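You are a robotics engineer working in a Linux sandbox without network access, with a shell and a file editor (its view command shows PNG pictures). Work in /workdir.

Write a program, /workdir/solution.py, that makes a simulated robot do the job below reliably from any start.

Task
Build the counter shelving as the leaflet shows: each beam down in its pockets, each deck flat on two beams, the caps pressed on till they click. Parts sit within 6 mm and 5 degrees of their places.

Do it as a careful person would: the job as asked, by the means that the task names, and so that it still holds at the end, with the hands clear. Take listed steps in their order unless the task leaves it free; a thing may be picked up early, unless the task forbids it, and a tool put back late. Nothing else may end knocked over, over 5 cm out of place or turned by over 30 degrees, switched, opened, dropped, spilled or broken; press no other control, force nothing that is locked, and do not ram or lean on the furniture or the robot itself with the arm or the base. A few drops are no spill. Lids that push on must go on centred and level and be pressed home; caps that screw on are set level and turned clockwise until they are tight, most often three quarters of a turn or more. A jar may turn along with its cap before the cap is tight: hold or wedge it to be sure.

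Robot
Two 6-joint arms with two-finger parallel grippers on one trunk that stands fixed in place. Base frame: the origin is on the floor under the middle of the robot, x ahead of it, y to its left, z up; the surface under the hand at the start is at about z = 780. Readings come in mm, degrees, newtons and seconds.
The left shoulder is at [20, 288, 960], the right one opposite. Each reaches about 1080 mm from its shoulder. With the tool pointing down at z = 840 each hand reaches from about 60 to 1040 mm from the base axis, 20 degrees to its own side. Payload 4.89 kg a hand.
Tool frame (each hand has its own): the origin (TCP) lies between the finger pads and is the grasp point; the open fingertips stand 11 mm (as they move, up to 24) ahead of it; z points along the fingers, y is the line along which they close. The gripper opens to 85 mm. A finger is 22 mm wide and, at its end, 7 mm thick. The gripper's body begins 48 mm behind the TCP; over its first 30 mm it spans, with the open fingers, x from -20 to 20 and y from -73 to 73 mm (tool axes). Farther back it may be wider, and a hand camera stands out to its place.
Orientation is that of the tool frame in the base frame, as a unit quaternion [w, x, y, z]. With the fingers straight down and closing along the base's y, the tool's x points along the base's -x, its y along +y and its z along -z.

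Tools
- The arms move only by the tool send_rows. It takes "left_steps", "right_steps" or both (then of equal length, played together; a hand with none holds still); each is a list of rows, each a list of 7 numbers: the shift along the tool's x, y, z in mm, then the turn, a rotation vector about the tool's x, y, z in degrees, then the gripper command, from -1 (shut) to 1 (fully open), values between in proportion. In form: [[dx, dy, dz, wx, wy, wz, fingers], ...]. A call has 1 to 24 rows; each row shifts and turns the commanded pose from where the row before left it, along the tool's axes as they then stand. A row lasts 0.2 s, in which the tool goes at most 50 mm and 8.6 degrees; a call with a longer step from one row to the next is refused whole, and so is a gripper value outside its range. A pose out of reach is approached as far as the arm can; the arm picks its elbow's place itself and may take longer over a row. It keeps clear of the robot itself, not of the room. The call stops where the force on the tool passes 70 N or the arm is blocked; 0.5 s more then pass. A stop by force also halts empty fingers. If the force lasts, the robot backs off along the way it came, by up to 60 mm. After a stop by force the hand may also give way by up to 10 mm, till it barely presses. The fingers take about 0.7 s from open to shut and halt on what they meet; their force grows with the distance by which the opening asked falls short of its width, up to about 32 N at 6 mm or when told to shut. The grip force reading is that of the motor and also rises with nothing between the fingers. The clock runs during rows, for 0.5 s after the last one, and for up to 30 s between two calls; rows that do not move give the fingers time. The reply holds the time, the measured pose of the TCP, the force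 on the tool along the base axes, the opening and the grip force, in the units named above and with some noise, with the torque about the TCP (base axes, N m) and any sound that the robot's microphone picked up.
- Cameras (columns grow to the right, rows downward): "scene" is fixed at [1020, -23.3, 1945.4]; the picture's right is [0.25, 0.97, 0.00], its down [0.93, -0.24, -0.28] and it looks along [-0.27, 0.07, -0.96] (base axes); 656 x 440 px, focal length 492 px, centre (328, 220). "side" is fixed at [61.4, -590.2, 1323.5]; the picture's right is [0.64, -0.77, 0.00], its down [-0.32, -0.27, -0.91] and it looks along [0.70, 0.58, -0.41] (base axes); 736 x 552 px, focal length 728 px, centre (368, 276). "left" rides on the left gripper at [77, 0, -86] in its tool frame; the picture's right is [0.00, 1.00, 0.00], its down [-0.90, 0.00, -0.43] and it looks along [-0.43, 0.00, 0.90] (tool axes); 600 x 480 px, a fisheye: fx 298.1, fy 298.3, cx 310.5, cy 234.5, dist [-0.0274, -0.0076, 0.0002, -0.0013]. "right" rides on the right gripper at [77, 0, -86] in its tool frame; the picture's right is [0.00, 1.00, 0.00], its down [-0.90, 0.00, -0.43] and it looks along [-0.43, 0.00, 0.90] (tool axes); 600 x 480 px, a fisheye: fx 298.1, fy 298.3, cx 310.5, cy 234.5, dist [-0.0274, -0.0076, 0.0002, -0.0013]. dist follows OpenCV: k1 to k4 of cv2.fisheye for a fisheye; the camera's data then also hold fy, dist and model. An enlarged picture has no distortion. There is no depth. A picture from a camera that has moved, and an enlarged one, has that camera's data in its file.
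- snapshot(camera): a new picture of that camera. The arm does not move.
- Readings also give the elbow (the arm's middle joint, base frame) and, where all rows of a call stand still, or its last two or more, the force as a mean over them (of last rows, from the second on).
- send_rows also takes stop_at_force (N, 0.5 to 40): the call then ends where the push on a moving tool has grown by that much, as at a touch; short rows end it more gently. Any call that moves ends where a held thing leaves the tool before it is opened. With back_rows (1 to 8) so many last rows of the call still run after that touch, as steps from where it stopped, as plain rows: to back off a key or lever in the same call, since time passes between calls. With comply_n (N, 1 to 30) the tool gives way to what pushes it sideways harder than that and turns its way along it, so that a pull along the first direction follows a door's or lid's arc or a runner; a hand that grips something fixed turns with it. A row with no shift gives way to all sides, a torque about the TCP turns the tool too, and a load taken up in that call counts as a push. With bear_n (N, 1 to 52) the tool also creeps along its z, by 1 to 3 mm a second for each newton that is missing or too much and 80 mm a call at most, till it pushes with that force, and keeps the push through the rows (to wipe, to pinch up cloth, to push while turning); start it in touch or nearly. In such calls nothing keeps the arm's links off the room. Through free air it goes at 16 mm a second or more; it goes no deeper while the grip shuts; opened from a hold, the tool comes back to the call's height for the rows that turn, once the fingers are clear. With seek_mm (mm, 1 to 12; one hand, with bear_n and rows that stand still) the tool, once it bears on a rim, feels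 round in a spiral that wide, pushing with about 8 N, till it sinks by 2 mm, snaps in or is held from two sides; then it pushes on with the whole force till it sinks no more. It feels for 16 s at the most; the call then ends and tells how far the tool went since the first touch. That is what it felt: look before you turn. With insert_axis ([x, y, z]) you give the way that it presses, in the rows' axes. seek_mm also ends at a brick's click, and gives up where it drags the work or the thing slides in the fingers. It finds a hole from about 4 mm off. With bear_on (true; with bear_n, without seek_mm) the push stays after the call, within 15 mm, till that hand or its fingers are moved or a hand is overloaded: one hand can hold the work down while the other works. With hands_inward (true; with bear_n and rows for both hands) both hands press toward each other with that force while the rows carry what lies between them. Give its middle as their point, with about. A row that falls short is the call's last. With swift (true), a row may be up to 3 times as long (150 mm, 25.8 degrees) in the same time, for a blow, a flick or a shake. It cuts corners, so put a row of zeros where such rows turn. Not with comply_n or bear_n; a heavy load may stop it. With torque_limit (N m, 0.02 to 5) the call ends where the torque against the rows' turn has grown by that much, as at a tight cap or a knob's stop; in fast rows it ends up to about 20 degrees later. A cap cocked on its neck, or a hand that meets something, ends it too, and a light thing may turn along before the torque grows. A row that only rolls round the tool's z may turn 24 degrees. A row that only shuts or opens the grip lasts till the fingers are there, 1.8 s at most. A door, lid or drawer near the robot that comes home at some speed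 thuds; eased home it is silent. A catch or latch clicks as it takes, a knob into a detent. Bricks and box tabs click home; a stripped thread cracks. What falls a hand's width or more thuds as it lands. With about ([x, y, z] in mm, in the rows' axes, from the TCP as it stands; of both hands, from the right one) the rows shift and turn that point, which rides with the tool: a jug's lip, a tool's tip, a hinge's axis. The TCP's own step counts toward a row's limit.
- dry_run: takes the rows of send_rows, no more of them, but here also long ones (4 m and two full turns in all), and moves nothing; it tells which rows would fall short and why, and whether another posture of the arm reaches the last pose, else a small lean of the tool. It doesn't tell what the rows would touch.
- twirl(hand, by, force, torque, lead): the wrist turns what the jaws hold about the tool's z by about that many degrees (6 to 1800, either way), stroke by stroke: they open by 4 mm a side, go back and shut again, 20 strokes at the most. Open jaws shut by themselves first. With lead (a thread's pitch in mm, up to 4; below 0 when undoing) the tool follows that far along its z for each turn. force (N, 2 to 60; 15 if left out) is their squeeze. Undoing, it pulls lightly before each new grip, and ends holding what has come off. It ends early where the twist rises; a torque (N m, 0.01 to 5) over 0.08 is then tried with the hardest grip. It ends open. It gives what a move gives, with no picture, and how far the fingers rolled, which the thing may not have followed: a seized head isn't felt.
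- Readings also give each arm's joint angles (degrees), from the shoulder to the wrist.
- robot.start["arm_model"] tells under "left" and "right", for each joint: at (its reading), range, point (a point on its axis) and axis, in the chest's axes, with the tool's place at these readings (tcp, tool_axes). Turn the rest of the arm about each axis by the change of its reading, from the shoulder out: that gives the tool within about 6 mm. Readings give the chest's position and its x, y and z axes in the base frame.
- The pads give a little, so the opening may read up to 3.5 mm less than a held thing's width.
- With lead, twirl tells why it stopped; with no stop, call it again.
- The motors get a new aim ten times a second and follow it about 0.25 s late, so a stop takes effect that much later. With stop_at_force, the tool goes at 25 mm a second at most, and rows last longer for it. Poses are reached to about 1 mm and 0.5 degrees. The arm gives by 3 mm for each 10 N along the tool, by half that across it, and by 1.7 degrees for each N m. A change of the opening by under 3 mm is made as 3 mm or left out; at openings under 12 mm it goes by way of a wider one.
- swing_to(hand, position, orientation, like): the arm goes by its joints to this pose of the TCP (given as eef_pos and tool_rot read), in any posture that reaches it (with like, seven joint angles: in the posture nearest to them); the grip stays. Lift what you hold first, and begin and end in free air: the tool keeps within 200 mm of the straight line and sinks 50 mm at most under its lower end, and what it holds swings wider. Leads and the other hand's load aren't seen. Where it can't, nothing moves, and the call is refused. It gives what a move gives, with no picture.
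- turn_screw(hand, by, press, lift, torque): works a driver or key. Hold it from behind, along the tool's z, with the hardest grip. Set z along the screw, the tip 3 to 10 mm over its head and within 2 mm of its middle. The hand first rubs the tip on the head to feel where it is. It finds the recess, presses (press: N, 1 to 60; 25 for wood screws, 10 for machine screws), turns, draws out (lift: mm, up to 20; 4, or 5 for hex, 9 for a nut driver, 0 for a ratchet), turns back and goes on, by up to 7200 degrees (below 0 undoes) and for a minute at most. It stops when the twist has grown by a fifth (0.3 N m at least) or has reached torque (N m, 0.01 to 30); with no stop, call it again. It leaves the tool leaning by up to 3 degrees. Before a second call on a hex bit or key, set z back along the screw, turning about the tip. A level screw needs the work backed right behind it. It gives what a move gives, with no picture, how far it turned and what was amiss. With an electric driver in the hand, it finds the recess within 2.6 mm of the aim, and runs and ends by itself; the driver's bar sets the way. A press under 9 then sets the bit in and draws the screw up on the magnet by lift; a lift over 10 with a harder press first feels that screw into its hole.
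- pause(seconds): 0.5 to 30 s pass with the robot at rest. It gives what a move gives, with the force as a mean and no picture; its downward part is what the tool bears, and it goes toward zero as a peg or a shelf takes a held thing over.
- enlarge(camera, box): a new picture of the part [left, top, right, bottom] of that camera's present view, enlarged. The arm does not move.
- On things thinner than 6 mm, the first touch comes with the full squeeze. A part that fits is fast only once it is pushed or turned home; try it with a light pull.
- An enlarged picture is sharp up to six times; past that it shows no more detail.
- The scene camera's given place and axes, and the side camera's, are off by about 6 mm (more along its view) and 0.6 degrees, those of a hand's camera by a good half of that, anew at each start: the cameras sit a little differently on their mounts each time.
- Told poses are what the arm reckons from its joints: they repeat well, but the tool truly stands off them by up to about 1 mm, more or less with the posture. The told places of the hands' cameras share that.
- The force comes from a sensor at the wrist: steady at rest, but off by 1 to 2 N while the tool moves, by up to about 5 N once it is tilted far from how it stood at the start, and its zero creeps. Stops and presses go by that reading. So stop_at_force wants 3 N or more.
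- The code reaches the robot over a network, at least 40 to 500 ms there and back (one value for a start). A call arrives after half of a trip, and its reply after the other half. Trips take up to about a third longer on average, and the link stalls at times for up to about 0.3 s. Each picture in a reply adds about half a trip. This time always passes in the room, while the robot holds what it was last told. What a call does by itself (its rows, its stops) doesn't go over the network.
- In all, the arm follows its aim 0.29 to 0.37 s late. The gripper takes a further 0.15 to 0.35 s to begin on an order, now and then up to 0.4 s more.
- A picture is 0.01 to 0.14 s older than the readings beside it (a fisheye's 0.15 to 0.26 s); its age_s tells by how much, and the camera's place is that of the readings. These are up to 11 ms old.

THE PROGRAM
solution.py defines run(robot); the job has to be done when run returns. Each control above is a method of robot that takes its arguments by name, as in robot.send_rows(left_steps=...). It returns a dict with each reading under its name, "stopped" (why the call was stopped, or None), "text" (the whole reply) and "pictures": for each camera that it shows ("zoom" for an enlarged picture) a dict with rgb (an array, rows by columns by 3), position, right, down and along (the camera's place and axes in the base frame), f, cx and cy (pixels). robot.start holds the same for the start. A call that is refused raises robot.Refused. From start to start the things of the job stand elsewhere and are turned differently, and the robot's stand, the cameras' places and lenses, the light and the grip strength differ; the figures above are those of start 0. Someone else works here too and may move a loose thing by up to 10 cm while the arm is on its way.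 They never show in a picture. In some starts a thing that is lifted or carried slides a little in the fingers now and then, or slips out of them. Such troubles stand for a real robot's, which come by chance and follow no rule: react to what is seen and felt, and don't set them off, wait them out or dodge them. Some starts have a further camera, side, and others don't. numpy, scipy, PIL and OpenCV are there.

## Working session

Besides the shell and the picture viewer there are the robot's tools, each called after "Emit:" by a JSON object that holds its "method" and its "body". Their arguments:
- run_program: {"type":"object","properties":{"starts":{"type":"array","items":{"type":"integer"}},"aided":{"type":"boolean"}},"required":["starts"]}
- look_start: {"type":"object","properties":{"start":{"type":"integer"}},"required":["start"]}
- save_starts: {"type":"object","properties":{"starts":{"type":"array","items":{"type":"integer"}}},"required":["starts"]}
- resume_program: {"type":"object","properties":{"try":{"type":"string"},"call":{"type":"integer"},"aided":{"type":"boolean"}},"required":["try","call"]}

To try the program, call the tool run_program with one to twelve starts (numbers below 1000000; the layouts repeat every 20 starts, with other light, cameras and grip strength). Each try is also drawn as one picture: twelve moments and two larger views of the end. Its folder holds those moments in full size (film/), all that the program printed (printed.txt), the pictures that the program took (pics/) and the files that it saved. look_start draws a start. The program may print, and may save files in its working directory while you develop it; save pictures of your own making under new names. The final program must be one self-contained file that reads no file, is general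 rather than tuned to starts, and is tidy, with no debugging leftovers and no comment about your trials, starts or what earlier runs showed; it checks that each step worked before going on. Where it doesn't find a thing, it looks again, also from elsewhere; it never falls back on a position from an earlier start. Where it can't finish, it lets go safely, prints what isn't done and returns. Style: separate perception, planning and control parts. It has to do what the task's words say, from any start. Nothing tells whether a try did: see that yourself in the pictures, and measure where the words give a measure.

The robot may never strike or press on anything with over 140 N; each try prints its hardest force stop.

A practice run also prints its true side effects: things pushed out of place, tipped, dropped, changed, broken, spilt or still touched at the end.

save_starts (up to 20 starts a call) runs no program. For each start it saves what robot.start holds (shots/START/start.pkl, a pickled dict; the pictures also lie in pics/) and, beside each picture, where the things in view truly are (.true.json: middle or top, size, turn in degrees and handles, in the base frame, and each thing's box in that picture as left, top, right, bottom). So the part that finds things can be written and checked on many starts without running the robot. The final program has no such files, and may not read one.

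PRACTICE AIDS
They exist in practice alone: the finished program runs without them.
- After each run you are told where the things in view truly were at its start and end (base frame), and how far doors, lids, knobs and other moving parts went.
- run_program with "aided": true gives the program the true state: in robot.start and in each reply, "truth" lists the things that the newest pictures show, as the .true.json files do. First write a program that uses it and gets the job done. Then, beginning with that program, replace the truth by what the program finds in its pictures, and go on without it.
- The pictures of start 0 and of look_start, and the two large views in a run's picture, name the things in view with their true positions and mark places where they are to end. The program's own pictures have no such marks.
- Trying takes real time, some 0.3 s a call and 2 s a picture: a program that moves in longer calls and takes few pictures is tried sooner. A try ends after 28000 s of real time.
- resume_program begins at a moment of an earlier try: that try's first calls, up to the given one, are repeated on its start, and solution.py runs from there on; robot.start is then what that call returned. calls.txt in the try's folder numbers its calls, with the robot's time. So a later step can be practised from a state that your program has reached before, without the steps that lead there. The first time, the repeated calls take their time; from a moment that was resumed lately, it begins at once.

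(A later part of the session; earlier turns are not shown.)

```bash
cd /workdir; cat src/n_handle.py
```

```text
# ---------------------------------------------------------------- control: handling parts

ENTRY = {POST: SOCKET_DEPTH, BEAM: POCKET_HEIGHT, DECK: DECK_CLEAT, CAP: CAP_HEIGHT - CAP_ROOF}
DRAG_PRESS, GIVE = 8.0, 0.5


class Handler:
    """Takes parts, draws them nearer, lays them down and builds them in."""

    def __init__(self, rig, lookout):
        self.rig, self.lookout = rig, lookout

    @property
    def scene(self):
        return self.lookout.scene

    def travel(self, arm, T, opening=None):
        solids = self.scene.solids()
        arm.other.park(solids)
        if opening is not None:
            arm.back_off(solids)
            arm.set_opening(opening)
        q = arm.kinematics.posture(T)
        if q is None or not arm.go(q, solids):
            raise Trouble(f"the {arm.side} arm has no way there")

    @contextlib.contextmanager
    def attempt(self, arm, T):
        """Notes a failure at the tool pose T, and then backs the hand out the way it came."""
        try:
            yield
        except Trouble:
            self.scene.failures.append(T)
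            arm.retrace()
            raise

    def take(self, pick):
        arm, part, planned = pick.arm, pick.part, pick.T
        with self.attempt(arm, planned):
            self.travel(arm, shifted(planned, pick.back), pick.opening)
            self.lookout.glance(part, arm)
        T = pick.T
        with self.attempt(arm, T):
            arm.reach(shifted(T, 28 * unit(pick.back)), 14.0)
            stopped = arm.reach(T, 5.0, stop_at_force=6)
            log("approach", stopped, inv(T) @ arm.T, arm.force)
            if stopped and gap(arm.T, T)[0] > 3:
                raise Trouble(f"the fingers met something on the way to a {part.shape.kind}")
            self.lift(pick, [shifted(P, T[:3, 3] - planned[:3, 3]) for P in pick.lifts])
        if pick.pull is None:
            self.lookout.find_load(arm)
        else:
            self.pull_free(arm, pick.pull)

    def pull_free(self, arm, way):
        """Pulls the held part out of a wedge and lets go. If it sits tight, the other hand holds the tray down."""
        start, helper = arm.T, arm.other
        try:
            if not self.pull(arm, start, way, 12, 20):
                hold = tray_hold(self.scene, helper, start[:3, 3], way)
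                if hold is None:
                    raise Trouble("no hand can hold the tray")
                with self.attempt(helper, hold):
                    self.travel(helper, shifted(hold, 25 * Z), 0)
                    self.touch(helper, hold)
                    self.press(helper, 48)
                    self.rig.shaken = True
                    self.pull(arm, start, way, 46, 600)
                helper.straight(shifted(helper.T, 30 * Z), 10.0, 1)
        finally:
            if arm.load:
                self.scene.loose.append(arm.held())
                self.scene.failures.append(start)
                self.release(arm)

    def pull(self, arm, start, way, most, patience):
        """Pulls steadily with up to so much force, for so many seconds at most. Tells whether the part came free."""
        along, unloaded, until = unit(way), arm.force, self.rig.time + patience
        left, drag = np.linalg.norm(way), 0.0
        while self.rig.time < until and (left > 0 or drag > 8 and left > -30):
            step = np.clip(GIVE * (most - drag), 0, 2.5)
            if arm.straight(shifted(arm.aim, step * along), 2.5, 2 if step > 1.5 else 16):
                break
            left, drag = (way - (arm.T - start)[:3, 3]) @ along, (unloaded - arm.force) @ along
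            log("  pull", left, drag, arm.force, arm.other.force, arm.other.T[:3, 3])
        arm.straight(arm.T, 5.0, 2)
        return left <= 0 and drag <= 8

    def lift(self, pick, poses):
        """Shuts the fingers on a part and draws it out; puts it back if it doesn't come."""
        arm, part, grasp, mark = pick.arm, pick.part, pick.grasp, len(pick.arm.trail)
        try:
            arm.set_opening(0)
            log("shut", arm.width, grasp.width, arm.force, arm.reading("gripper_force"))
            if not -4.0 < arm.width - grasp.width < 5.0:
                raise Trouble(f"the fingers didn't shut on a {part.shape.kind}")
            self.scene.loose.remove(part)
            arm.load, arm.grip = Thing(part.shape, grasp.held), arm.width
            for P in poses:
                arm.creep(P, 12.0)
            log("lifted", arm.width, arm.force)
            if not -4.0 < arm.width - grasp.width < 1.5:
                raise Trouble(f"a {part.shape.kind} lies askew in the fingers")
        except Lost:
            raise
        except Trouble:
            arm.retrace(mark)
            if arm.load:
                self.scene.loose.append(part)
            arm.load = None
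            arm.set_opening(pick.opening)
            raise

    def release(self, arm):
        arm.load = None
        arm.set_opening(arm.width + 14)
        arm.straight(arm.aim @ pose(-30 * Z), 5.0, 1, stop_at_force=8)
        arm.trail = []

    def put_down(self, arm, placing):
        above, down = (P @ inv(arm.load.T) for P in placing.poses)
        with self.attempt(arm, down):
            self.travel(arm, above)
            self.lookout.find_load(arm)
            down = placing.poses[-1] @ inv(arm.load.T)
            arm.creep(shifted(down, 35 * Z))
            arm.reach(shifted(down, -10 * Z), 4.0, stop_at_force=5)
            log("put down", arm.T[2, 3] - down[2, 3])
            if arm.T[2, 3] - down[2, 3] > 15:
                raise Trouble(f"something lies where a {arm.load.shape.kind} was to go")
        self.scene.loose.append(arm.held())
        self.release(arm)

    def drag(self, drag):
        """Moves a part along with the shut fingertips or a held beam. Returns the pose that it should then have."""
        arm, part, planned = drag.arm, drag.part, drag.part.T
        with self.attempt(arm, drag.tools[0]):
            self.travel(arm, shifted(drag.tools[0], 12 * Z), 0)
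            self.lookout.glance(part, arm)
        tools = [shifted(T, (part.at - planned[:3, 3]) * (1, 1, 0)) for T in drag.tools]
        with self.attempt(arm, drag.tools[0]):
            arm.creep(shifted(tools[0], 10 * Z))
            done = self.draw(arm, tools) if drag.pressed else self.push(arm, tools)
        arm.straight(shifted(arm.T, 12 * Z - 6 * (not drag.pressed) * unit(tools[-1][:3, 3] - tools[0][:3, 3])), 5.0, 1, stop_at_force=8)
        self.scene.failures.append(drag.tools[0])
        self.scene.drag_goals[part], end = drag.goals, blend(planned, drag.end, done)
        if not drag.pressed and done < 0.5:
            self.scene.jams.append((end[:3, 3], (tools[-1] - tools[0])[:3, 3]))
        return end

    def draw(self, arm, tools):
        """Presses on a part from above and keeps that press along the tool poses. Returns the share of the way that it held."""
        arm.rest()
        unloaded = arm.force
        stopped = arm.reach(shifted(tools[0], -12 * Z), 2.0, 1, stop_at_force=3)
        log("touch", bool(stopped), arm.T[:3, 3] - tools[0][:3, 3], arm.force - unloaded)
        if not stopped:
            raise Trouble("the fingertips didn't meet the part that they were to draw")
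        arm.straight(shifted(arm.aim, -DRAG_PRESS * GIVE * Z), 2.0, 2)
        level = arm.T[2, 3]
        for done, (A, B) in enumerate(zip(tools, tools[1:])):
            push = arm.force - unloaded
            log("  drag", done, arm.T[:3, 3] - tools[0][:3, 3], push)
            rise = np.clip(0.7 * GIVE * (push[2] - DRAG_PRESS), -3, 3)
            if np.linalg.norm(push[:2]) > 12 or arm.T[2, 3] < level - 7 \
                    or arm.straight(shifted(arm.aim, B[:3, 3] - A[:3, 3] + rise * Z), 5.0, 2, stop_at_force=14):
                return max(done - 1, 0) / (len(tools) - 1)
        return 1.0

    def push(self, arm, tools):
        """Sets the fingertips down beside a part and pushes it along. Returns the share of the way that it went."""
        if arm.reach(tools[0], 2.0, 1, stop_at_force=4):
            if arm.T[2, 3] > tools[0][2, 3] + 3:
                raise Trouble("the fingertips met something beside the part that they were to push")
            arm.straight(shifted(arm.T, 2 * Z), 2.0, 1)
        way = (tools[-1][:3, 3] - tools[0][:3, 3]) * (1, 1, 0)
        arm.straight(shifted(arm.aim, way), 5.0, 2, stop_at_force=8)
        log("push", arm.T[:3, 3] - tools[0][:3, 3], way, arm.force)
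        return float(np.clip((arm.T[:3, 3] - tools[0][:3, 3]) @ way / (way @ way), 0, 1))

    def push_stand(self, push):
        arm, (start, end) = push.arm, push.tools
        way = (end - start)[:3, 3]
        with self.attempt(arm, start):
            self.travel(arm, shifted(start, -25 * unit(way)), 0)
            arm.creep(start)
            arm.straight(shifted(arm.aim, way), 5.0, 2, stop_at_force=12)
            log("stand pushed", (arm.T - start)[:3, 3], way, arm.force)
        arm.straight(shifted(arm.T, -25 * unit(way)), 5.0, 1, stop_at_force=8)
        self.lookout.follow_stand(arm, (arm.T - start)[:3, 3] + 25 * unit(way))

    def look_at_work(self, arm, watched, close):
        """Pictures of the shelving and the held part, by the working hand and by the one that watches."""
        whole, spots = [thing.corners() for thing in self.scene.shelving()], []
        if arm.load:
            held = arm.held()
            whole.append(padded(held.spheres()[::4, :3], 15))
            spots = [padded(spot, 22) for spot in apply(held.T, SIGHTS[held.shape]) if close and arm.sees(spot)]
        return (self.lookout.pictures_of(arm, np.vstack(whole), *spots[:1]),
                self.lookout.pictures_of(arm.other, np.vstack(whole)) if watched else [])

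    def locate(self, arm, slot, watched, close):
        """Finds the shelving and the held part anew."""
        views, side_views = self.look_at_work(arm, watched, close)
        self.lookout.find_shelving(views, side_views)
        if not self.lookout.find_load(arm, views + side_views):
            raise Trouble(f"the {slot} isn't where the fingers took it")

    def align(self, arm, slot, offsets, grip, watched, close):
        """Brings the held part to the first of the poses, given from its seat, that were planned for this grip."""
        for _ in range(3):
            self.locate(arm, slot, watched, close)
            poses = [self.scene.seat(slot) @ offset for offset in offsets]
            slid = np.greater(gap(inv(grip), inv(arm.load.T)), (2.5, 1.5)).any()
            if slid and not Planner(self.scene, arm.held(), [arm]).placing(arm, held_grasp(arm), poses, 0.0, slot, 2.5):
                raise Trouble(f"the {slot} has slid too far in the fingers")
            distance, angle = gap(arm.held().T, poses[0])
            log("align", poses[0][:3, 3] - arm.held().at, angle, slid)
            arm.creep(poses[0] @ inv(arm.load.T), 5.0, 4.0)
            if distance < 2.5 and angle < 1.5:
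                return

    def free_posts(self, arm):
        """Eases a beam lengthwise both ways, so that a post which it has caught and pushed along can spring back."""
        middle, along = arm.aim, arm.held().T[:3, 0]
        for shift in (3.5, -3.5, 0.0):
            arm.straight(shifted(middle, shift * along), 3.5, 2, stop_at_force=4)

    def descend(self, arm, slot, offset, watched):
        """Lowers the held part onto its seat, with more force only once it has entered. Tells whether it got there."""
        def height():
            return arm.held().at[2] - (self.scene.seat(slot) @ offset)[2, 3]

        margin, deepest = {CAP: (4, -4), BEAM: (2.5, -1.8)}.get(slot.shape, (2.5, -2.5))
        touched = False
        for force in (6, 12, 20):
            stopped = arm.reach(shifted(self.scene.seat(slot) @ offset, -7 * Z) @ inv(arm.load.T), 3.0, 1, stop_at_force=force)
            touched = touched or bool(stopped)
            log("descend", force, bool(stopped), arm.held().at - (self.scene.seat(slot) @ offset)[:3, 3], arm.force, arm.reading("wrist_torque"))
            if not deepest < height() < margin and force < 20:
                self.locate(arm, slot, watched, False)
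                log("  then", height())
            if not stopped or height() < margin or height() > ENTRY[slot.shape] - 4:
                break
        if not stopped:
            arm.straight(arm.T, 5.0, 1)
        elif slot.shape is BEAM and -5 < height() < deepest:
            # The notches over a beam's tabs let it sink deeper when it is the wrong way up.
            arm.load.T = arm.load.T @ pose(rotation=rot(X, 180))
            raise Trouble(f"the {slot} is upside down")
        return touched and -4 < height() < margin

    def press(self, arm, most):
        """Presses straight down, harder step by step, till a click is heard. Tells whether there was one."""
        start, heard = arm.aim, len(self.rig.sounds)
        for depth in np.arange(2.5, 40, 2.5):
            stopped = arm.straight(shifted(start, -depth * Z), 2.5, 2)
            log("  press", depth, arm.T[2, 3] - start[2, 3], arm.force, self.rig.sounds[heard:])
            if stopped or self.clicked(heard) or arm.force[2] > most or arm.T[2, 3] < start[2, 3] - 12:
                break
        return self.clicked(heard)

    def clicked(self, since):
        return any("snap" in sound or "click" in sound for sound in self.rig.sounds[since:])

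    def insert(self, arm, placing):
        slot, heard, grip = placing.slot, len(self.rig.sounds), arm.load.T
        offsets = [inv(self.scene.seat(slot)) @ P for P in placing.poses]
        tools = [P @ inv(arm.load.T) for P in placing.poses]
        with self.attempt(arm, tools[-1]):
            self.travel(arm, tools[0])
            points = np.vstack([apply(placing.poses[k], WATCHED[slot.shape]) for k in (0, -2, -1)])
            watched = self.lookout.watch(arm, [tools[-1] @ pose(-45 * Z), *tools], points)
            log("watched", watched, (arm.other.T @ CAMERA_MOUNT)[:3, 3] - placing.poses[-1][:3, 3])
            self.align(arm, slot, offsets, grip, watched, False)
            for k in range(1, len(offsets) - 1):
                arm.creep(self.scene.seat(slot) @ offsets[k] @ inv(arm.load.T), 5.0)
                if slot.shape is BEAM and k == len(offsets) - 2:
                    self.free_posts(arm)
                self.align(arm, slot, offsets[k:], grip, watched, True)
            for retries in (2, 1, 0):
                mark = len(arm.trail)
                if self.descend(arm, slot, offsets[-1], watched):
                    break
                if not retries:
                    raise Trouble(f"the {slot} doesn't go in")
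                arm.retrace(mark)
                self.align(arm, slot, offsets[-2:], grip, watched, True)
        if slot.shape is CAP and not self.clicked(heard):
            self.press(arm, 36)
            arm.straight(arm.T, 5.0, 2)
        self.release(arm)
        views, side_views = self.look_at_work(arm, watched, False)
        self.lookout.find_shelving(views, side_views, [Thing(slot.shape, self.scene.seat(slot) @ offsets[-1])])
        seat = self.scene.seat(slot) @ offsets[-1]
        if not self.lookout.seated(slot, seat, views + side_views):
            raise Trouble(f"the {slot} isn't in its place")
        self.scene.built[slot] = Thing(slot.shape, seat)
        if slot.shape is CAP and not self.clicked(heard):
            self.scene.unclicked.append(slot)

    def press_home(self, slot):
        """Presses a cap that sits on its post with the shut fingertips. Tells whether it clicked."""
        top = apply(self.scene.built[slot].T, CAP_HEIGHT / 2 * Z)
        plan = fingertip_press(self.scene, self.lookout.free_arms, top)
        if not plan:
            raise Trouble(f"no hand can press on the {slot}")
        arm, T = plan
        with self.attempt(arm, T):
            self.travel(arm, shifted(T, 25 * Z), 0)
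            self.lookout.find_shelving(self.look_at_work(arm, False, False)[0])
            self.touch(arm, shifted(T, apply(self.scene.built[slot].T, CAP_HEIGHT / 2 * Z) - top))
            clicked = self.press(arm, 56)
        arm.straight(shifted(arm.T, 30 * Z), 10.0, 1)
        return clicked

    def touch(self, arm, T):
        """Lowers the hand till its fingertips meet what should lie under them at this pose."""
        arm.creep(shifted(T, 12 * Z))
        if not arm.reach(shifted(T, -8 * Z), 3.0, 1, stop_at_force=5):
            raise Trouble("the fingertips didn't meet what they were to press")
```

```bash
cd /workdir; cat src/p_job.py
```

```text
# ---------------------------------------------------------------- the job

MOST_MOVES, MOST_SEARCHES, MOST_DRAGS, MOST_HOOKINGS = 40, 3, 7, 4


class Job:
    """Works through the leaflet. Each move is chosen from the scene as it then is, so that a failed one is made good."""

    def __init__(self, rig):
        self.rig, self.arms = rig, list(rig.arms.values())
        self.lookout = Lookout(rig)
        self.handler = Handler(rig, self.lookout)
        self.inspected, self.far_part = [], None
        self.insertions = self.searches = self.drags = 0

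    @property
    def scene(self):
        return self.lookout.scene

    def build(self):
        """Makes moves till the shelving is done, or till they no longer lead anywhere."""
        moves, built = 0, 0
        while moves < MOST_MOVES and self.searches <= MOST_SEARCHES and self.undone():
            try:
                self.move()
            except Trouble as trouble:
                log("TROUBLE", trouble)
                self.inspected = []
            moves += 1
            if self.scene and len(self.scene.built) > built:
                built = len(self.scene.built)
                moves = self.searches = self.drags = 0
            checkpoint(self)

    def undone(self):
        slots = [slot for step in leaflet() for slot in step]
        return [slot for slot in slots if not self.scene or slot not in self.scene.built or slot in self.scene.unclicked]

    def move(self):
        if not self.scene:
            self.searches += 1
            return self.lookout.survey()
        if self.rig.shaken:
            self.searches += 1
            return self.lookout.look_over()
        if not self.scene.open_slots():
            return self.finish_cap(self.scene.unclicked[0])
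        arm = next((arm for arm in self.arms if arm.load), None)
        try:
            if not arm:
                return self.fetch(self.scene.open_slots()[0].shape)
            return self.hook(arm) if self.far_part else self.deliver(arm)
        except Lost as lost:
            log("LOST", lost.place)
            self.lookout.search_near(lost.place)
            raise

    def fetch(self, shape):
        """Takes a part of this shape, or does what brings one nearer to being taken."""
        self.far_part = None
        self.lookout.catch_up(shape)
        self.inspected += self.scene.spare_front_beam()
        parts = [part for part in self.scene.loose if part.shape is shape]
        move = next_move(self.scene, self.arms, parts) or next_move(self.scene, self.arms, in_the_way(self.scene, parts))
        if move and move.part not in self.inspected:
            if not self.lookout.inspect(move.part, move.arm):
                return
            self.inspected.append(move.part)
            again = next_move(self.scene, self.arms, [move.part])
            if type(again) is not type(move) or again.cost > move.cost + 15:
                return
            move = again
        if isinstance(move, Drag) and shape is not POST and self.inspect_one(in_the_way(self.scene, [move.part])):
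            return
        if not move:
            self.try_harder(shape, parts)
        elif isinstance(move, Pick) or self.drags < MOST_DRAGS or not self.take_hook(move.part):
            self.carry_out(move)

    def inspect_one(self, parts):
        """Looks closely at one of these parts that hasn't been looked at since the last move. Tells whether there was one."""
        part = next((part for part in parts if part not in self.inspected), None)
        if part:
            self.inspected.append(part)
            self.lookout.inspect(part, min(self.arms, key=lambda arm: np.linalg.norm(arm.shoulder - part.at)))
        return bool(part)

    def try_harder(self, shape, parts):
        """Where no plain move is in sight: looks closely at the known parts, stretches for them, then looks for others."""
        if self.inspect_one(parts):
            return
        for planner in (DragPlanner(self.scene, part, self.arms) for part in parts):
            plan = self.drags < MOST_DRAGS and (planner.drag(True) or planner.sidestep())
            if plan:
                self.drags += 1
                return self.carry_out(plan[1])
        if not self.put_stand_back() and not any(map(self.take_hook, parts)):
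            self.searches += 1
            self.scene.failures.clear()
            self.lookout.search(shape)

    def carry_out(self, move):
        part, before = move.part, move.part.T
        self.inspected, self.insertions = [], 0
        log("MOVE", type(move).__name__, part.shape.kind, before, move.arm.side, move.cost, *([move.grasp.T] if isinstance(move, Pick) else [move.end, move.pressed, move.tools[0][:3, 3]]))
        passed = [Thing(part.shape, blend(before, move.end, t)) for t in np.linspace(0, 1, 8) if isinstance(move, Drag)]
        self.rig.stirred += [other.at for other in in_the_way(self.scene, [part, *passed]) if other.shape is POST]
        try:
            if isinstance(move, Pick):
                return self.handler.take(move)
            self.drags += 1
            part.T = self.handler.drag(move)
        except Trouble:
            self.rig.stirred.append(before[:3, 3])
            raise
        if self.scene.stand and min(Solids([self.scene.stand]).clearance(thing.spheres()) for thing in passed) < 8:
            self.lookout.follow_stand(move.arm, (part.T - before)[:3, 3] * (1, 1, 0))
        if self.lookout.inspect(part, move.arm, before):
            self.inspected.append(part)
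            if math.dist(part.at, before[:3, 3]) < 4:
                self.scene.unmoved.append(part)

    def take_hook(self, part):
        """Sets about taking a beam with which to draw a part nearer. Tells whether there is a way."""
        self.drags, pick = 0, hook_pick(self.scene, self.arms, part)
        log("HOOK PICK", pick and pick.grasp.held)
        if pick and self.lookout.inspect(pick.part, pick.arm):
            planner = Planner(self.scene, pick.part, [pick.arm])
            for again in filter(planner.complete, planner.picks([pick.grasp])):
                self.far_part = part
                self.carry_out(again)
        return bool(pick)

    def hook(self, arm):
        """Draws the far part nearer with the held beam, till it can be lifted or the beam helps no more."""
        if self.drags and self.far_part in self.scene.loose and self.inspect_one([self.far_part]):
            return
        planner = DragPlanner(self.scene, self.far_part, self.arms)
        wanted = self.far_part in self.scene.loose and self.drags < MOST_HOOKINGS and not planner.removal(grasps_of(planner.part.shape))
        if self.drags:
            self.lookout.find_load(arm)
        plan = wanted and planner.drag(True, HookPlanner(self.scene, self.far_part, arm, arm.load.T))
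        if plan:
            return self.carry_out(plan[1])
        self.far_part, self.drags = None, 0

    def deliver(self, arm):
        """Builds the held part in if that is due and the grasp allows it, and else lays it down."""
        planner, grasp = Planner(self.scene, arm.held(), self.arms), held_grasp(arm)
        due = self.scene.open_slots()[0].shape is arm.load.shape and self.insertions < 2
        placing = due and planner.insertion(arm, grasp)
        if placing:
            self.insertions += 1
            log("INSERT", placing.slot, placing.cost)
            return self.handler.insert(arm, placing)
        placing = planner.staging(arm, grasp)
        if not placing:
            raise Trouble(f"there is no place to lay a {arm.load.shape.kind} down")
        log("STAGE", placing.poses[-1])
        return self.handler.put_down(arm, placing)

    def put_stand_back(self):
        """Pushes the stand toward its place if it has been carried off. Tells whether it did."""
        push = self.scene and not self.scene.possible_stands and stand_push(self.scene, self.lookout.free_arms)
        if push:
            self.inspected = []
            self.handler.push_stand(push)
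        return bool(push)

    def finish_cap(self, slot):
        self.searches += 1
        if self.handler.press_home(slot):
            self.scene.unclicked.remove(slot)
            self.searches = 0

    def wind_up(self):
        """Lays down what is still held, puts the stand back if it has been carried off, and takes both hands clear."""
        self.insertions = math.inf
        for arm in self.arms:
            with contextlib.suppress(Trouble):
                if arm.load:
                    self.deliver(arm)
        for _ in range(MOST_DRAGS):
            with contextlib.suppress(Trouble):
                self.put_stand_back()
        for arm in self.arms:
            with contextlib.suppress(Trouble):
                arm.park(self.lookout.solids())


def run(robot):
    job = Job(Rig(robot))
    job.build()
    job.wind_up()
    undone = job.undone()
    print("Not done: " + ", ".join(map(str, undone)) if undone else "The shelving is built.")
```

```bash
cd /workdir; cat src/m_watch.py
```

```text
# ---------------------------------------------------------------- control: keeping the scene up to date

SEAT_SLACK = {POST: np.array([2.0, 2.0, 8.0, 1.0, 1.0, 1.0]), BEAM: np.array([2.0, 2.0, 6.0, 0.3, 4.0, 1.0]),
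              DECK: np.array([3.0, 3.0, 5.0, 3.0, 3.0, 2.0]), CAP: np.array([1.0, 1.0, 4.0, 1.0, 1.0, 1.0])}
UNKNOWN_BENCH = Shape("bench", [block((560, 1500), (-1200, 1200), (0, TABLE_Z + 265))])


def box_round(place, reach, height):
    """Two corners of the space over the bench round a place."""
    return np.r_[np.maximum(place - reach, BENCH[0])[:2], TABLE_Z], np.r_[np.minimum(place + reach, BENCH[1])[:2], TABLE_Z + height]


class Lookout:
    """Moves the hands' cameras about and keeps the scene true to what they show."""

    def __init__(self, rig):
        self.rig, self.scene = rig, None
        self.unseen, self.refuted = dict(COUNTS), {shape: [] for shape in COUNTS}

    @property
    def free_arms(self):
        return [arm for arm in self.rig.arms.values() if not arm.load]

    def solids(self):
        return self.scene.solids() if self.scene else Solids([Thing(UNKNOWN_BENCH, np.eye(4)), Thing(TRUNK, np.eye(4))])

    def missing(self, shape, least_merit=0.0):
        """How many parts of a shape aren't known, or not that well."""
        known = [part for part in self.scene.loose if part.merit >= least_merit] + self.scene.shelving() + self.rig.loads()
        return max(COUNTS[shape] - sum(thing.shape is shape for thing in known), 0)

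    def overview(self):
        views = []
        for arm in self.free_arms:
            arm.other.park(self.solids())
            for q in overview_postures(arm.space(self.solids()), arm.side):
                if arm.go(q, self.solids()):
                    views.append(self.rig.picture(arm.side, OVERVIEW_CROP))
        return views

    def survey(self):
        """Calibrates the cameras and finds everything on the bench."""
        for arm in self.rig.arms.values():
            arm.straight(shifted(arm.aim, max(TABLE_Z + 370 - arm.aim[2, 3], 0) * Z), 40.0)
        views = self.overview()
        calibrate(views)
        learn_table_tone(views)
        stand = find_stand(views)
        known = [stand] if stand else []
        tray = find_tray(views, known)
        base = tray and find_base(views, known, Thing(BASE, shifted(tray.T, PLATE_THICKNESS * Z)))
        if not base:
            raise Trouble("the base plate wasn't found")
        self.scene = Scene(tray, stand, base)
        self.detect(views)
        self.scene.clutter = Clutter(views, self.scene.things(), tray)
        self.peek(views, POST)

    def detect(self, views, low=BENCH[0], high=BENCH[1] + 63 * Z):
        """Adds to the scene the missing parts that the views show between two corners."""
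        for shape in (shape for shape in COUNTS if self.missing(shape, SURE_MERIT)):
            found = find_parts(shape, views, self.scene.things(), self.missing(shape, SURE_MERIT), low, high)
            log("found", shape.kind, [(part.at, part.merit) for part in found] if len(found) < 3 else len(found))
            for part in found:
                self.admit(part)
            self.unseen[shape] = min(self.unseen[shape], self.missing(shape, SURE_MERIT))

    def admit(self, part):
        """Takes a newly found part into the scene. One that is seen well takes the place of one that isn't."""
        shape, sure = part.shape, part.merit > SURE_MERIT
        if sure and not self.missing(shape):
            self.scene.loose.remove(min((other for other in self.scene.loose if other.shape is shape), key=lambda other: other.merit))
        if self.missing(shape) and (sure or all(math.dist(part.at, place) > 120 for place in self.refuted[shape])):
            self.scene.loose.append(part)
            if self.scene.clutter:
                self.scene.clutter.leave_out([part])

    def peek(self, views, shape):
        """Looks into the places that the views leave hidden, while a part of this shape is missing."""
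        views, done = list(views), np.zeros((1, 3))
        for _ in range(3):
            spots = hidden_places(self.scene, views)
            spots = spots[spatial.distance.cdist(spots, done).min(1) > 100]
            if len(spots) < 4 or not self.missing(shape, SURE_MERIT):
                return
            close = spatial.distance.cdist(spots, spots) < 130
            spots = spots[close[close.sum(1).argmax()]]
            done = np.vstack([done, spots.mean(0)])
            log("peek", done[-1], len(spots))
            views += self.views(spots, 260.0, 3)
            self.detect(views, *box_round(done[-1], 280, 63))

    def look_over(self, *doubted):
        """Looks over the whole bench again, and gives up the parts of these shapes that were never seen well."""
        views = self.overview()
        if self.rig.shaken or self.scene.possible_stands:
            self.find_fixtures(views)
        self.scene.loose = [part for part in self.scene.loose if part.shape not in doubted or part.merit > SURE_MERIT]
        self.refresh(views)
        self.detect(views)
        self.detect(views, *box_round(self.scene.base.at, 170, 290))
        return views

    def search(self, shape):
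        """Looks everywhere for the parts of a shape. The clutter is mapped anew, as it takes in any part that was missed."""
        views = self.look_over(shape)
        if len(views) > 1.5 * len(OVERVIEW):
            self.scene.clutter = Clutter(views, self.scene.things(), self.scene.tray)
        self.peek(views, shape)
        self.unseen[shape] = self.missing(shape, SURE_MERIT)

    def find_fixtures(self, views):
        """Finds the stand, the tray and the shelving anew."""
        scene, self.rig.shaken = self.scene, False
        scene.stand, scene.possible_stands = find_stand(views) or scene.stand, []
        known = [scene.stand] if scene.stand else []
        tray, shelving = find_tray(views, known), find_base(views, known, joined(scene.shelving()))
        log("fixtures", tray and inv(scene.tray.T) @ tray.T, shelving and inv(scene.base.T) @ shelving.T)
        if tray:
            scene.move_tray(tray.T)
        if shelving:
            scene.move_shelving(shelving.T)

    def follow_stand(self, arm, shift):
        """Finds the stand anew after a hand may have moved it by up to this shift. Till then all such places count as taken."""
        scene, stand = self.scene, self.scene.stand
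        scene.possible_stands = [Thing(STAND, shifted(stand.T, share * shift)) for share in np.linspace(0, 1, 2 + int(np.linalg.norm(shift) / 25))]
        side = math.copysign(1, apply(inv(stand.T), arm.T[:3, 3])[1])
        points = apply(stand.T, sheet((0, 200), (20, STAND_HALF_WIDTH), 90) * (1, side, 1) @ STAND_FOLD.T)
        views = self.views(np.vstack([points, points + shift]), 330.0, 2, stand, arm)
        others = scene.things(stand)
        fits = [fit(stand, views, others, (3, 1.5, 1)), best_fit(scene.possible_stands, views, others, (20, 15, 8, 4, 2))]
        found = max(fits, key=lambda fitted: fitted.score)
        log("stand", found.score, found.support, found.T, found.at - scene.stand_place)
        if found.score < 0.45:
            self.rig.shaken = True
            raise Trouble("the stand isn't where it was")
        scene.stand, scene.possible_stands = found, []

    def catch_up(self, shape):
        """Looks again where things may have been moved unseen, and all over if a part of this shape has gone."""
        places = [place[:2] for place in self.rig.stirred]
        for k, place in enumerate(places):
            if all(math.dist(place, other) > 130 for other in places[:k]):
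                log("stirred", place)
                self.search_near(np.r_[place, TABLE_Z])
        if self.missing(shape) > self.unseen[shape]:
            log("one has gone")
            self.search(shape)
        self.rig.stirred.clear()

    def view(self, points, distance, earlier, subject, favourite):
        """A picture of some points from the best new side that an arm can reach, or None."""
        hiders, options = Solids(self.scene.things(subject)), []
        for arm in dict.fromkeys(filter(None, [favourite, *self.free_arms])):
            toll = 0 if favourite in (None, arm) else 45
            if not toll or not options or options[0][0] > toll:
                space = Space(arm.kinematics, self.solids(), arm.parked_other, arm.opening, arm.load)
                found = viewpoints(space, arm.q, points, hiders, distance, new_side([view.eye for view in earlier], subject))
                options += [(cost + toll, arm, q) for cost, q in itertools.islice(found, 3)]
        for _, arm, q in sorted(options, key=lambda option: option[0]):
            arm.other.park(self.solids())
            if arm.go(q, self.solids()):
                return self.rig.picture_of(arm, padded(points, 28))
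        return None

    def views(self, points, distance, count, subject=None, favourite=None):
        views = []
        for _ in range(count):
            views += filter(None, [self.view(points, distance, views, subject, favourite)])
        return views

    def inspect(self, part, arm, *other_poses):
        """Looks closely at a loose part. Tells whether it lies about where it was thought to, or at one of the other poses."""
        shape, poses = part.shape, (part.T, *other_poses)
        points = np.vstack([apply(T, shape.spheres[::1 + len(poses) * len(shape.spheres) // 24, :3]) for T in poses])
        views = self.views(points, VIEW_DISTANCE[shape.kind], 2, part, arm)
        others = self.scene.things(part)
        tries = [fit(part, views, others, (3, 1.5, 1), np.full(6, 2.0)), fit(part, views, others)]
        tries = [way_up(tried, views, others) for tried in tries]
        tries += [fit_part(shape, T, views, others) for T in poses]
        tolls, best = [0.0, 0.015, *[0.03] * len(poses)], max(tries, key=lambda tried: tried.score)
        for shift in both(LEVEL_PITCH) if shape is POST else ():
            # A post's pockets repeat, so it also fits fairly well when taken to lie a level farther along.
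            farther = fit(Thing(POST, best.T @ pose(shift * Z)), views, others)
            tries += [farther, fit(Thing(POST, farther.T @ pose(-shift * Z)), views, others)]
            tolls += [0.12, 0.03]
        merits = [merit(tried, views, others) - 0.1 * self.scene.floats(tried, part) - toll for tried, toll in zip(tries, tolls)]
        log("inspect", shape.kind, part.at, merits, [gap(t.T, part.T) for t in tries])
        if max(merits) < SURE_MERIT:
            tries += find_parts(shape, views, others, 1, *box_round(points.mean(0), 200, 63))
            merits += [tried.merit - 0.1 - 0.15 * self.scene.floats(tried, part) for tried in tries[len(merits):]]
            log("  wider", merits[-1], tries[-1].at)
        if max(merits) > 0.42:
            part.T, part.merit = tries[int(np.argmax(merits))].T, max(merits)
            self.refresh(views, part)
            return True
        self.scene.loose.remove(part)
        self.refuted[shape] += [part.at] * (part.merit < SURE_MERIT)
        self.search_near(part.at, views)
        return False

    def refresh(self, views, *without):
        """Fits the loose parts that these views show well, and forgets those that have gone."""
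        for part in [part for part in self.scene.loose if not any(part is other for other in without)]:
            others = self.scene.things(part)
            shown = [len(s.edges) for s in sightings_of(part, views, others)]
            if sum(shown) > 0.3 * len(part.shape.edges):
                fitted = fit(part, views, others, slack=np.array([3.0, 3.0, 3.0, 4.0, 4.0, 4.0]))
                if fitted.score > 0.55 and len(shown) > 1:
                    part.T = fitted.T
                elif fitted.score < 0.35 and colour_share(part, views, others) < 0.4:
                    log("gone", part.shape.kind, part.at, fitted.score)
                    self.scene.loose.remove(part)
                    self.rig.stirred.append(part.at)

    def search_near(self, place, views=()):
        """Looks for missing parts within a good hand's length of a place."""
        points = place * (1, 1, 0) + sheet((-150, 150), (-150, 150), 75) + (TABLE_Z + 30) * Z
        views = [*views, *self.views(points, 330.0, 3)]
        self.refresh(views)
        self.detect(views, *box_round(place, 260, 63))
        if np.linalg.norm((place - self.scene.base.at)[:2]) < 250:
            self.detect(views, *box_round(self.scene.base.at, 170, 290))

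    def glance(self, part, arm):
        """A last look at a part from just before the touch, to see that it is still there."""
        views, others = self.pictures_of(arm, padded(part.spheres()[:, :3], 20)), self.scene.things(part)
        if shown_edges(part, views, others) < 25:
            return
        fitted = fit(part, views, others, (4, 2, 1), np.full(6, 1.5))
        log("glance", fitted.score, fitted.support, fitted.at - part.at, gap(fitted.T, part.T)[1])
        if fitted.score < 0.4:
            raise Trouble(f"a {part.shape.kind} has moved")
        part.T = fitted.T

    def watch(self, arm, tools, points):
        """Sets the other hand's camera beside the way that an arm is about to go. Tells whether it could."""
        helper, solids = arm.other, self.solids()
        postures = filter(lambda q: q is not None, (arm.space(solids).posture(T) for T in tools))
        swept = np.vstack([arm.spheres(q) for q in (arm.q, *postures)]) + (0, 0, 0, 12)
        hiders = Solids([*self.scene.things(), arm.hand(tools[-1])])
        space = Space(helper.kinematics, solids, swept, helper.width)
        found = viewpoints(space, helper.q, points, hiders, 300.0, along_level(unit(tools[-1][:3, 1] * (1, 1, 0) - 0.01 * X)))
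        return any(helper.go(q, solids) for _, q in itertools.islice(found, 3))

    def find_load(self, arm, views=None):
        """Fits the part in a hand to pictures. Tells whether they agree with where it is then taken to be."""
        held, others = arm.held(), self.scene.things()
        if views is None:
            views = self.pictures_of(arm, padded(held.spheres()[:, :3], 25))
        for view in views:
            view.blockers = [blocker for blocker in view.blockers if blocker.shape is not held.shape]
        closing = np.abs(arm.load.T[1, :3]) > 0.7
        loose, tight = np.r_[np.where(closing, 1.5, 8.0), np.where(closing, 10.0, 1.0)], np.r_[[1.0] * 3, np.where(closing, 0.05, 0.5)]
        side_on = shown_edges(held, [view for view in views if view.camera is not self.rig.cameras[arm.side]], others) > 20
        well_seen = side_on or held.shape in (POST, DECK)
        sag = unit(arm.T[:3, 1] * arm.T[2, 1] - Z)
        sunk = [Thing(held.shape, shifted(held.T, depth * sag)) for depth in (0, 5, 10)[:3 if well_seen else 1]]
        best = best_fit(sunk, views, others, (4, 3, 1.5, 1), loose if well_seen else tight)
        if best.score < 0.7:
            slips = [arm.T @ pose((x, 0, z + 12), rot(Y, turn)) @ pose(-12 * Z) @ arm.load.T
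                     for turn in both(0, 5, 11, 20, 30) for x, z in ((0, 0), (7, 0), (-7, 0), (0, 7))]
            other = best_fit([Thing(held.shape, T) for T in slips], views, others, (6, 4, 2, 1), loose)
            best = other if other.score > best.score + (0.03 if side_on else 0.25) else best
        if best.score < 0.7 and side_on and held.shape is POST:
            other = best_fit([Thing(POST, best.T @ pose(shift * Z)) for shift in both(LEVEL_PITCH)], views, others, (4, 3, 1.5, 1), loose)
            best = other if other.score > best.score + 0.1 else best
        log("load", len(views), side_on, best.score, best.support, inv(held.T) @ best.T)
        if best.score > 0.3:
            arm.load.T = inv(arm.T) @ best.T
        return best.score > 0.3 or shown_edges(held, views, others) < 25

    def find_shelving(self, views, side_views=(), hiders=()):
        """Fits the shelving to a hand's pictures, ties the other hand's to it, and finds the lean of each post."""
        scene = self.scene
        others = [*scene.things(*scene.shelving()), *hiders]
        scores = []
        for group in (group for group in (views, side_views) if shown_edges(joined(scene.shelving()), group, others) >= 35):
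            whole = fit(joined(scene.shelving()), group, others, (5, 3, 1.5, 1), np.array([3.0, 3.0, 1.5, 0.2, 0.2, 0.7]))
            log("shelving", whole.score, whole.support, inv(scene.base.T) @ whole.T)
            scores.append(whole.score)
            if whole.score < 0.35:
                continue
            if group is views:
                scene.move_shelving(whole.T)
            for view in group:
                view.registration = scene.base.T @ inv(whole.T) @ view.registration
        if scores and min(scores) < 0.35 and max(scores) < 0.39:
            self.rig.shaken = True
            raise Trouble("the shelving isn't where it was")
        for slot, post in scene.built.items():
            if slot.shape is POST:
                fitted = fit(post, [*views, *side_views], [*scene.things(post), *hiders], (3, 1.5, 1), np.array([0.7, 0.7, 0.3, 0.3, 0.3, 0.3]))
                if fitted.score > 0.5 and fitted.support > 25:
                    post.T = fitted.T
                log("  post", slot.i, slot.j, fitted.score, fitted.support, apply(inv(scene.base.T) @ post.T, 125 * Z) - apply(slot.local, 125 * Z))

    def seated(self, slot, T, views):
        """Whether a part lies at its seat T, going by these views or, if they leave a doubt, by closer ones."""
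        others = self.scene.things(self.scene.built.get(slot))
        for closer in (False, True):
            if closer:
                self.scene.built[slot] = Thing(slot.shape, T)
                views = self.views(apply(T, WATCHED[slot.shape]), 260.0, 3, self.scene.built[slot])
                del self.scene.built[slot]
                self.find_shelving(views, hiders=[Thing(slot.shape, T)])
            part = fit(Thing(slot.shape, T), views, others, (5, 3, 1.5, 1), SEAT_SLACK[slot.shape])
            distance, angle = gap(part.T, T)
            log("SEATED", slot, part.score, part.support, inv(T) @ part.T)
            if part.score > 0.45 and distance < 3.5 and angle < 3.5:
                return True
        self.detect(views, *box_round(self.scene.base.at, 170, 290))
        for part in self.scene.loose:
            if part.shape is slot.shape and any(np.all(np.less(gap(part.T @ S, T), (4, 5))) for S in part.shape.symmetries):
                self.scene.loose.remove(part)
                return True
        return False

    def pictures_of(self, arm, *groups):
        """A picture from where the hand stands of each group of points that its camera can see."""
        pictures = (self.rig.picture_of(arm, points) for points in groups)
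        return [picture for picture in pictures if picture]
```

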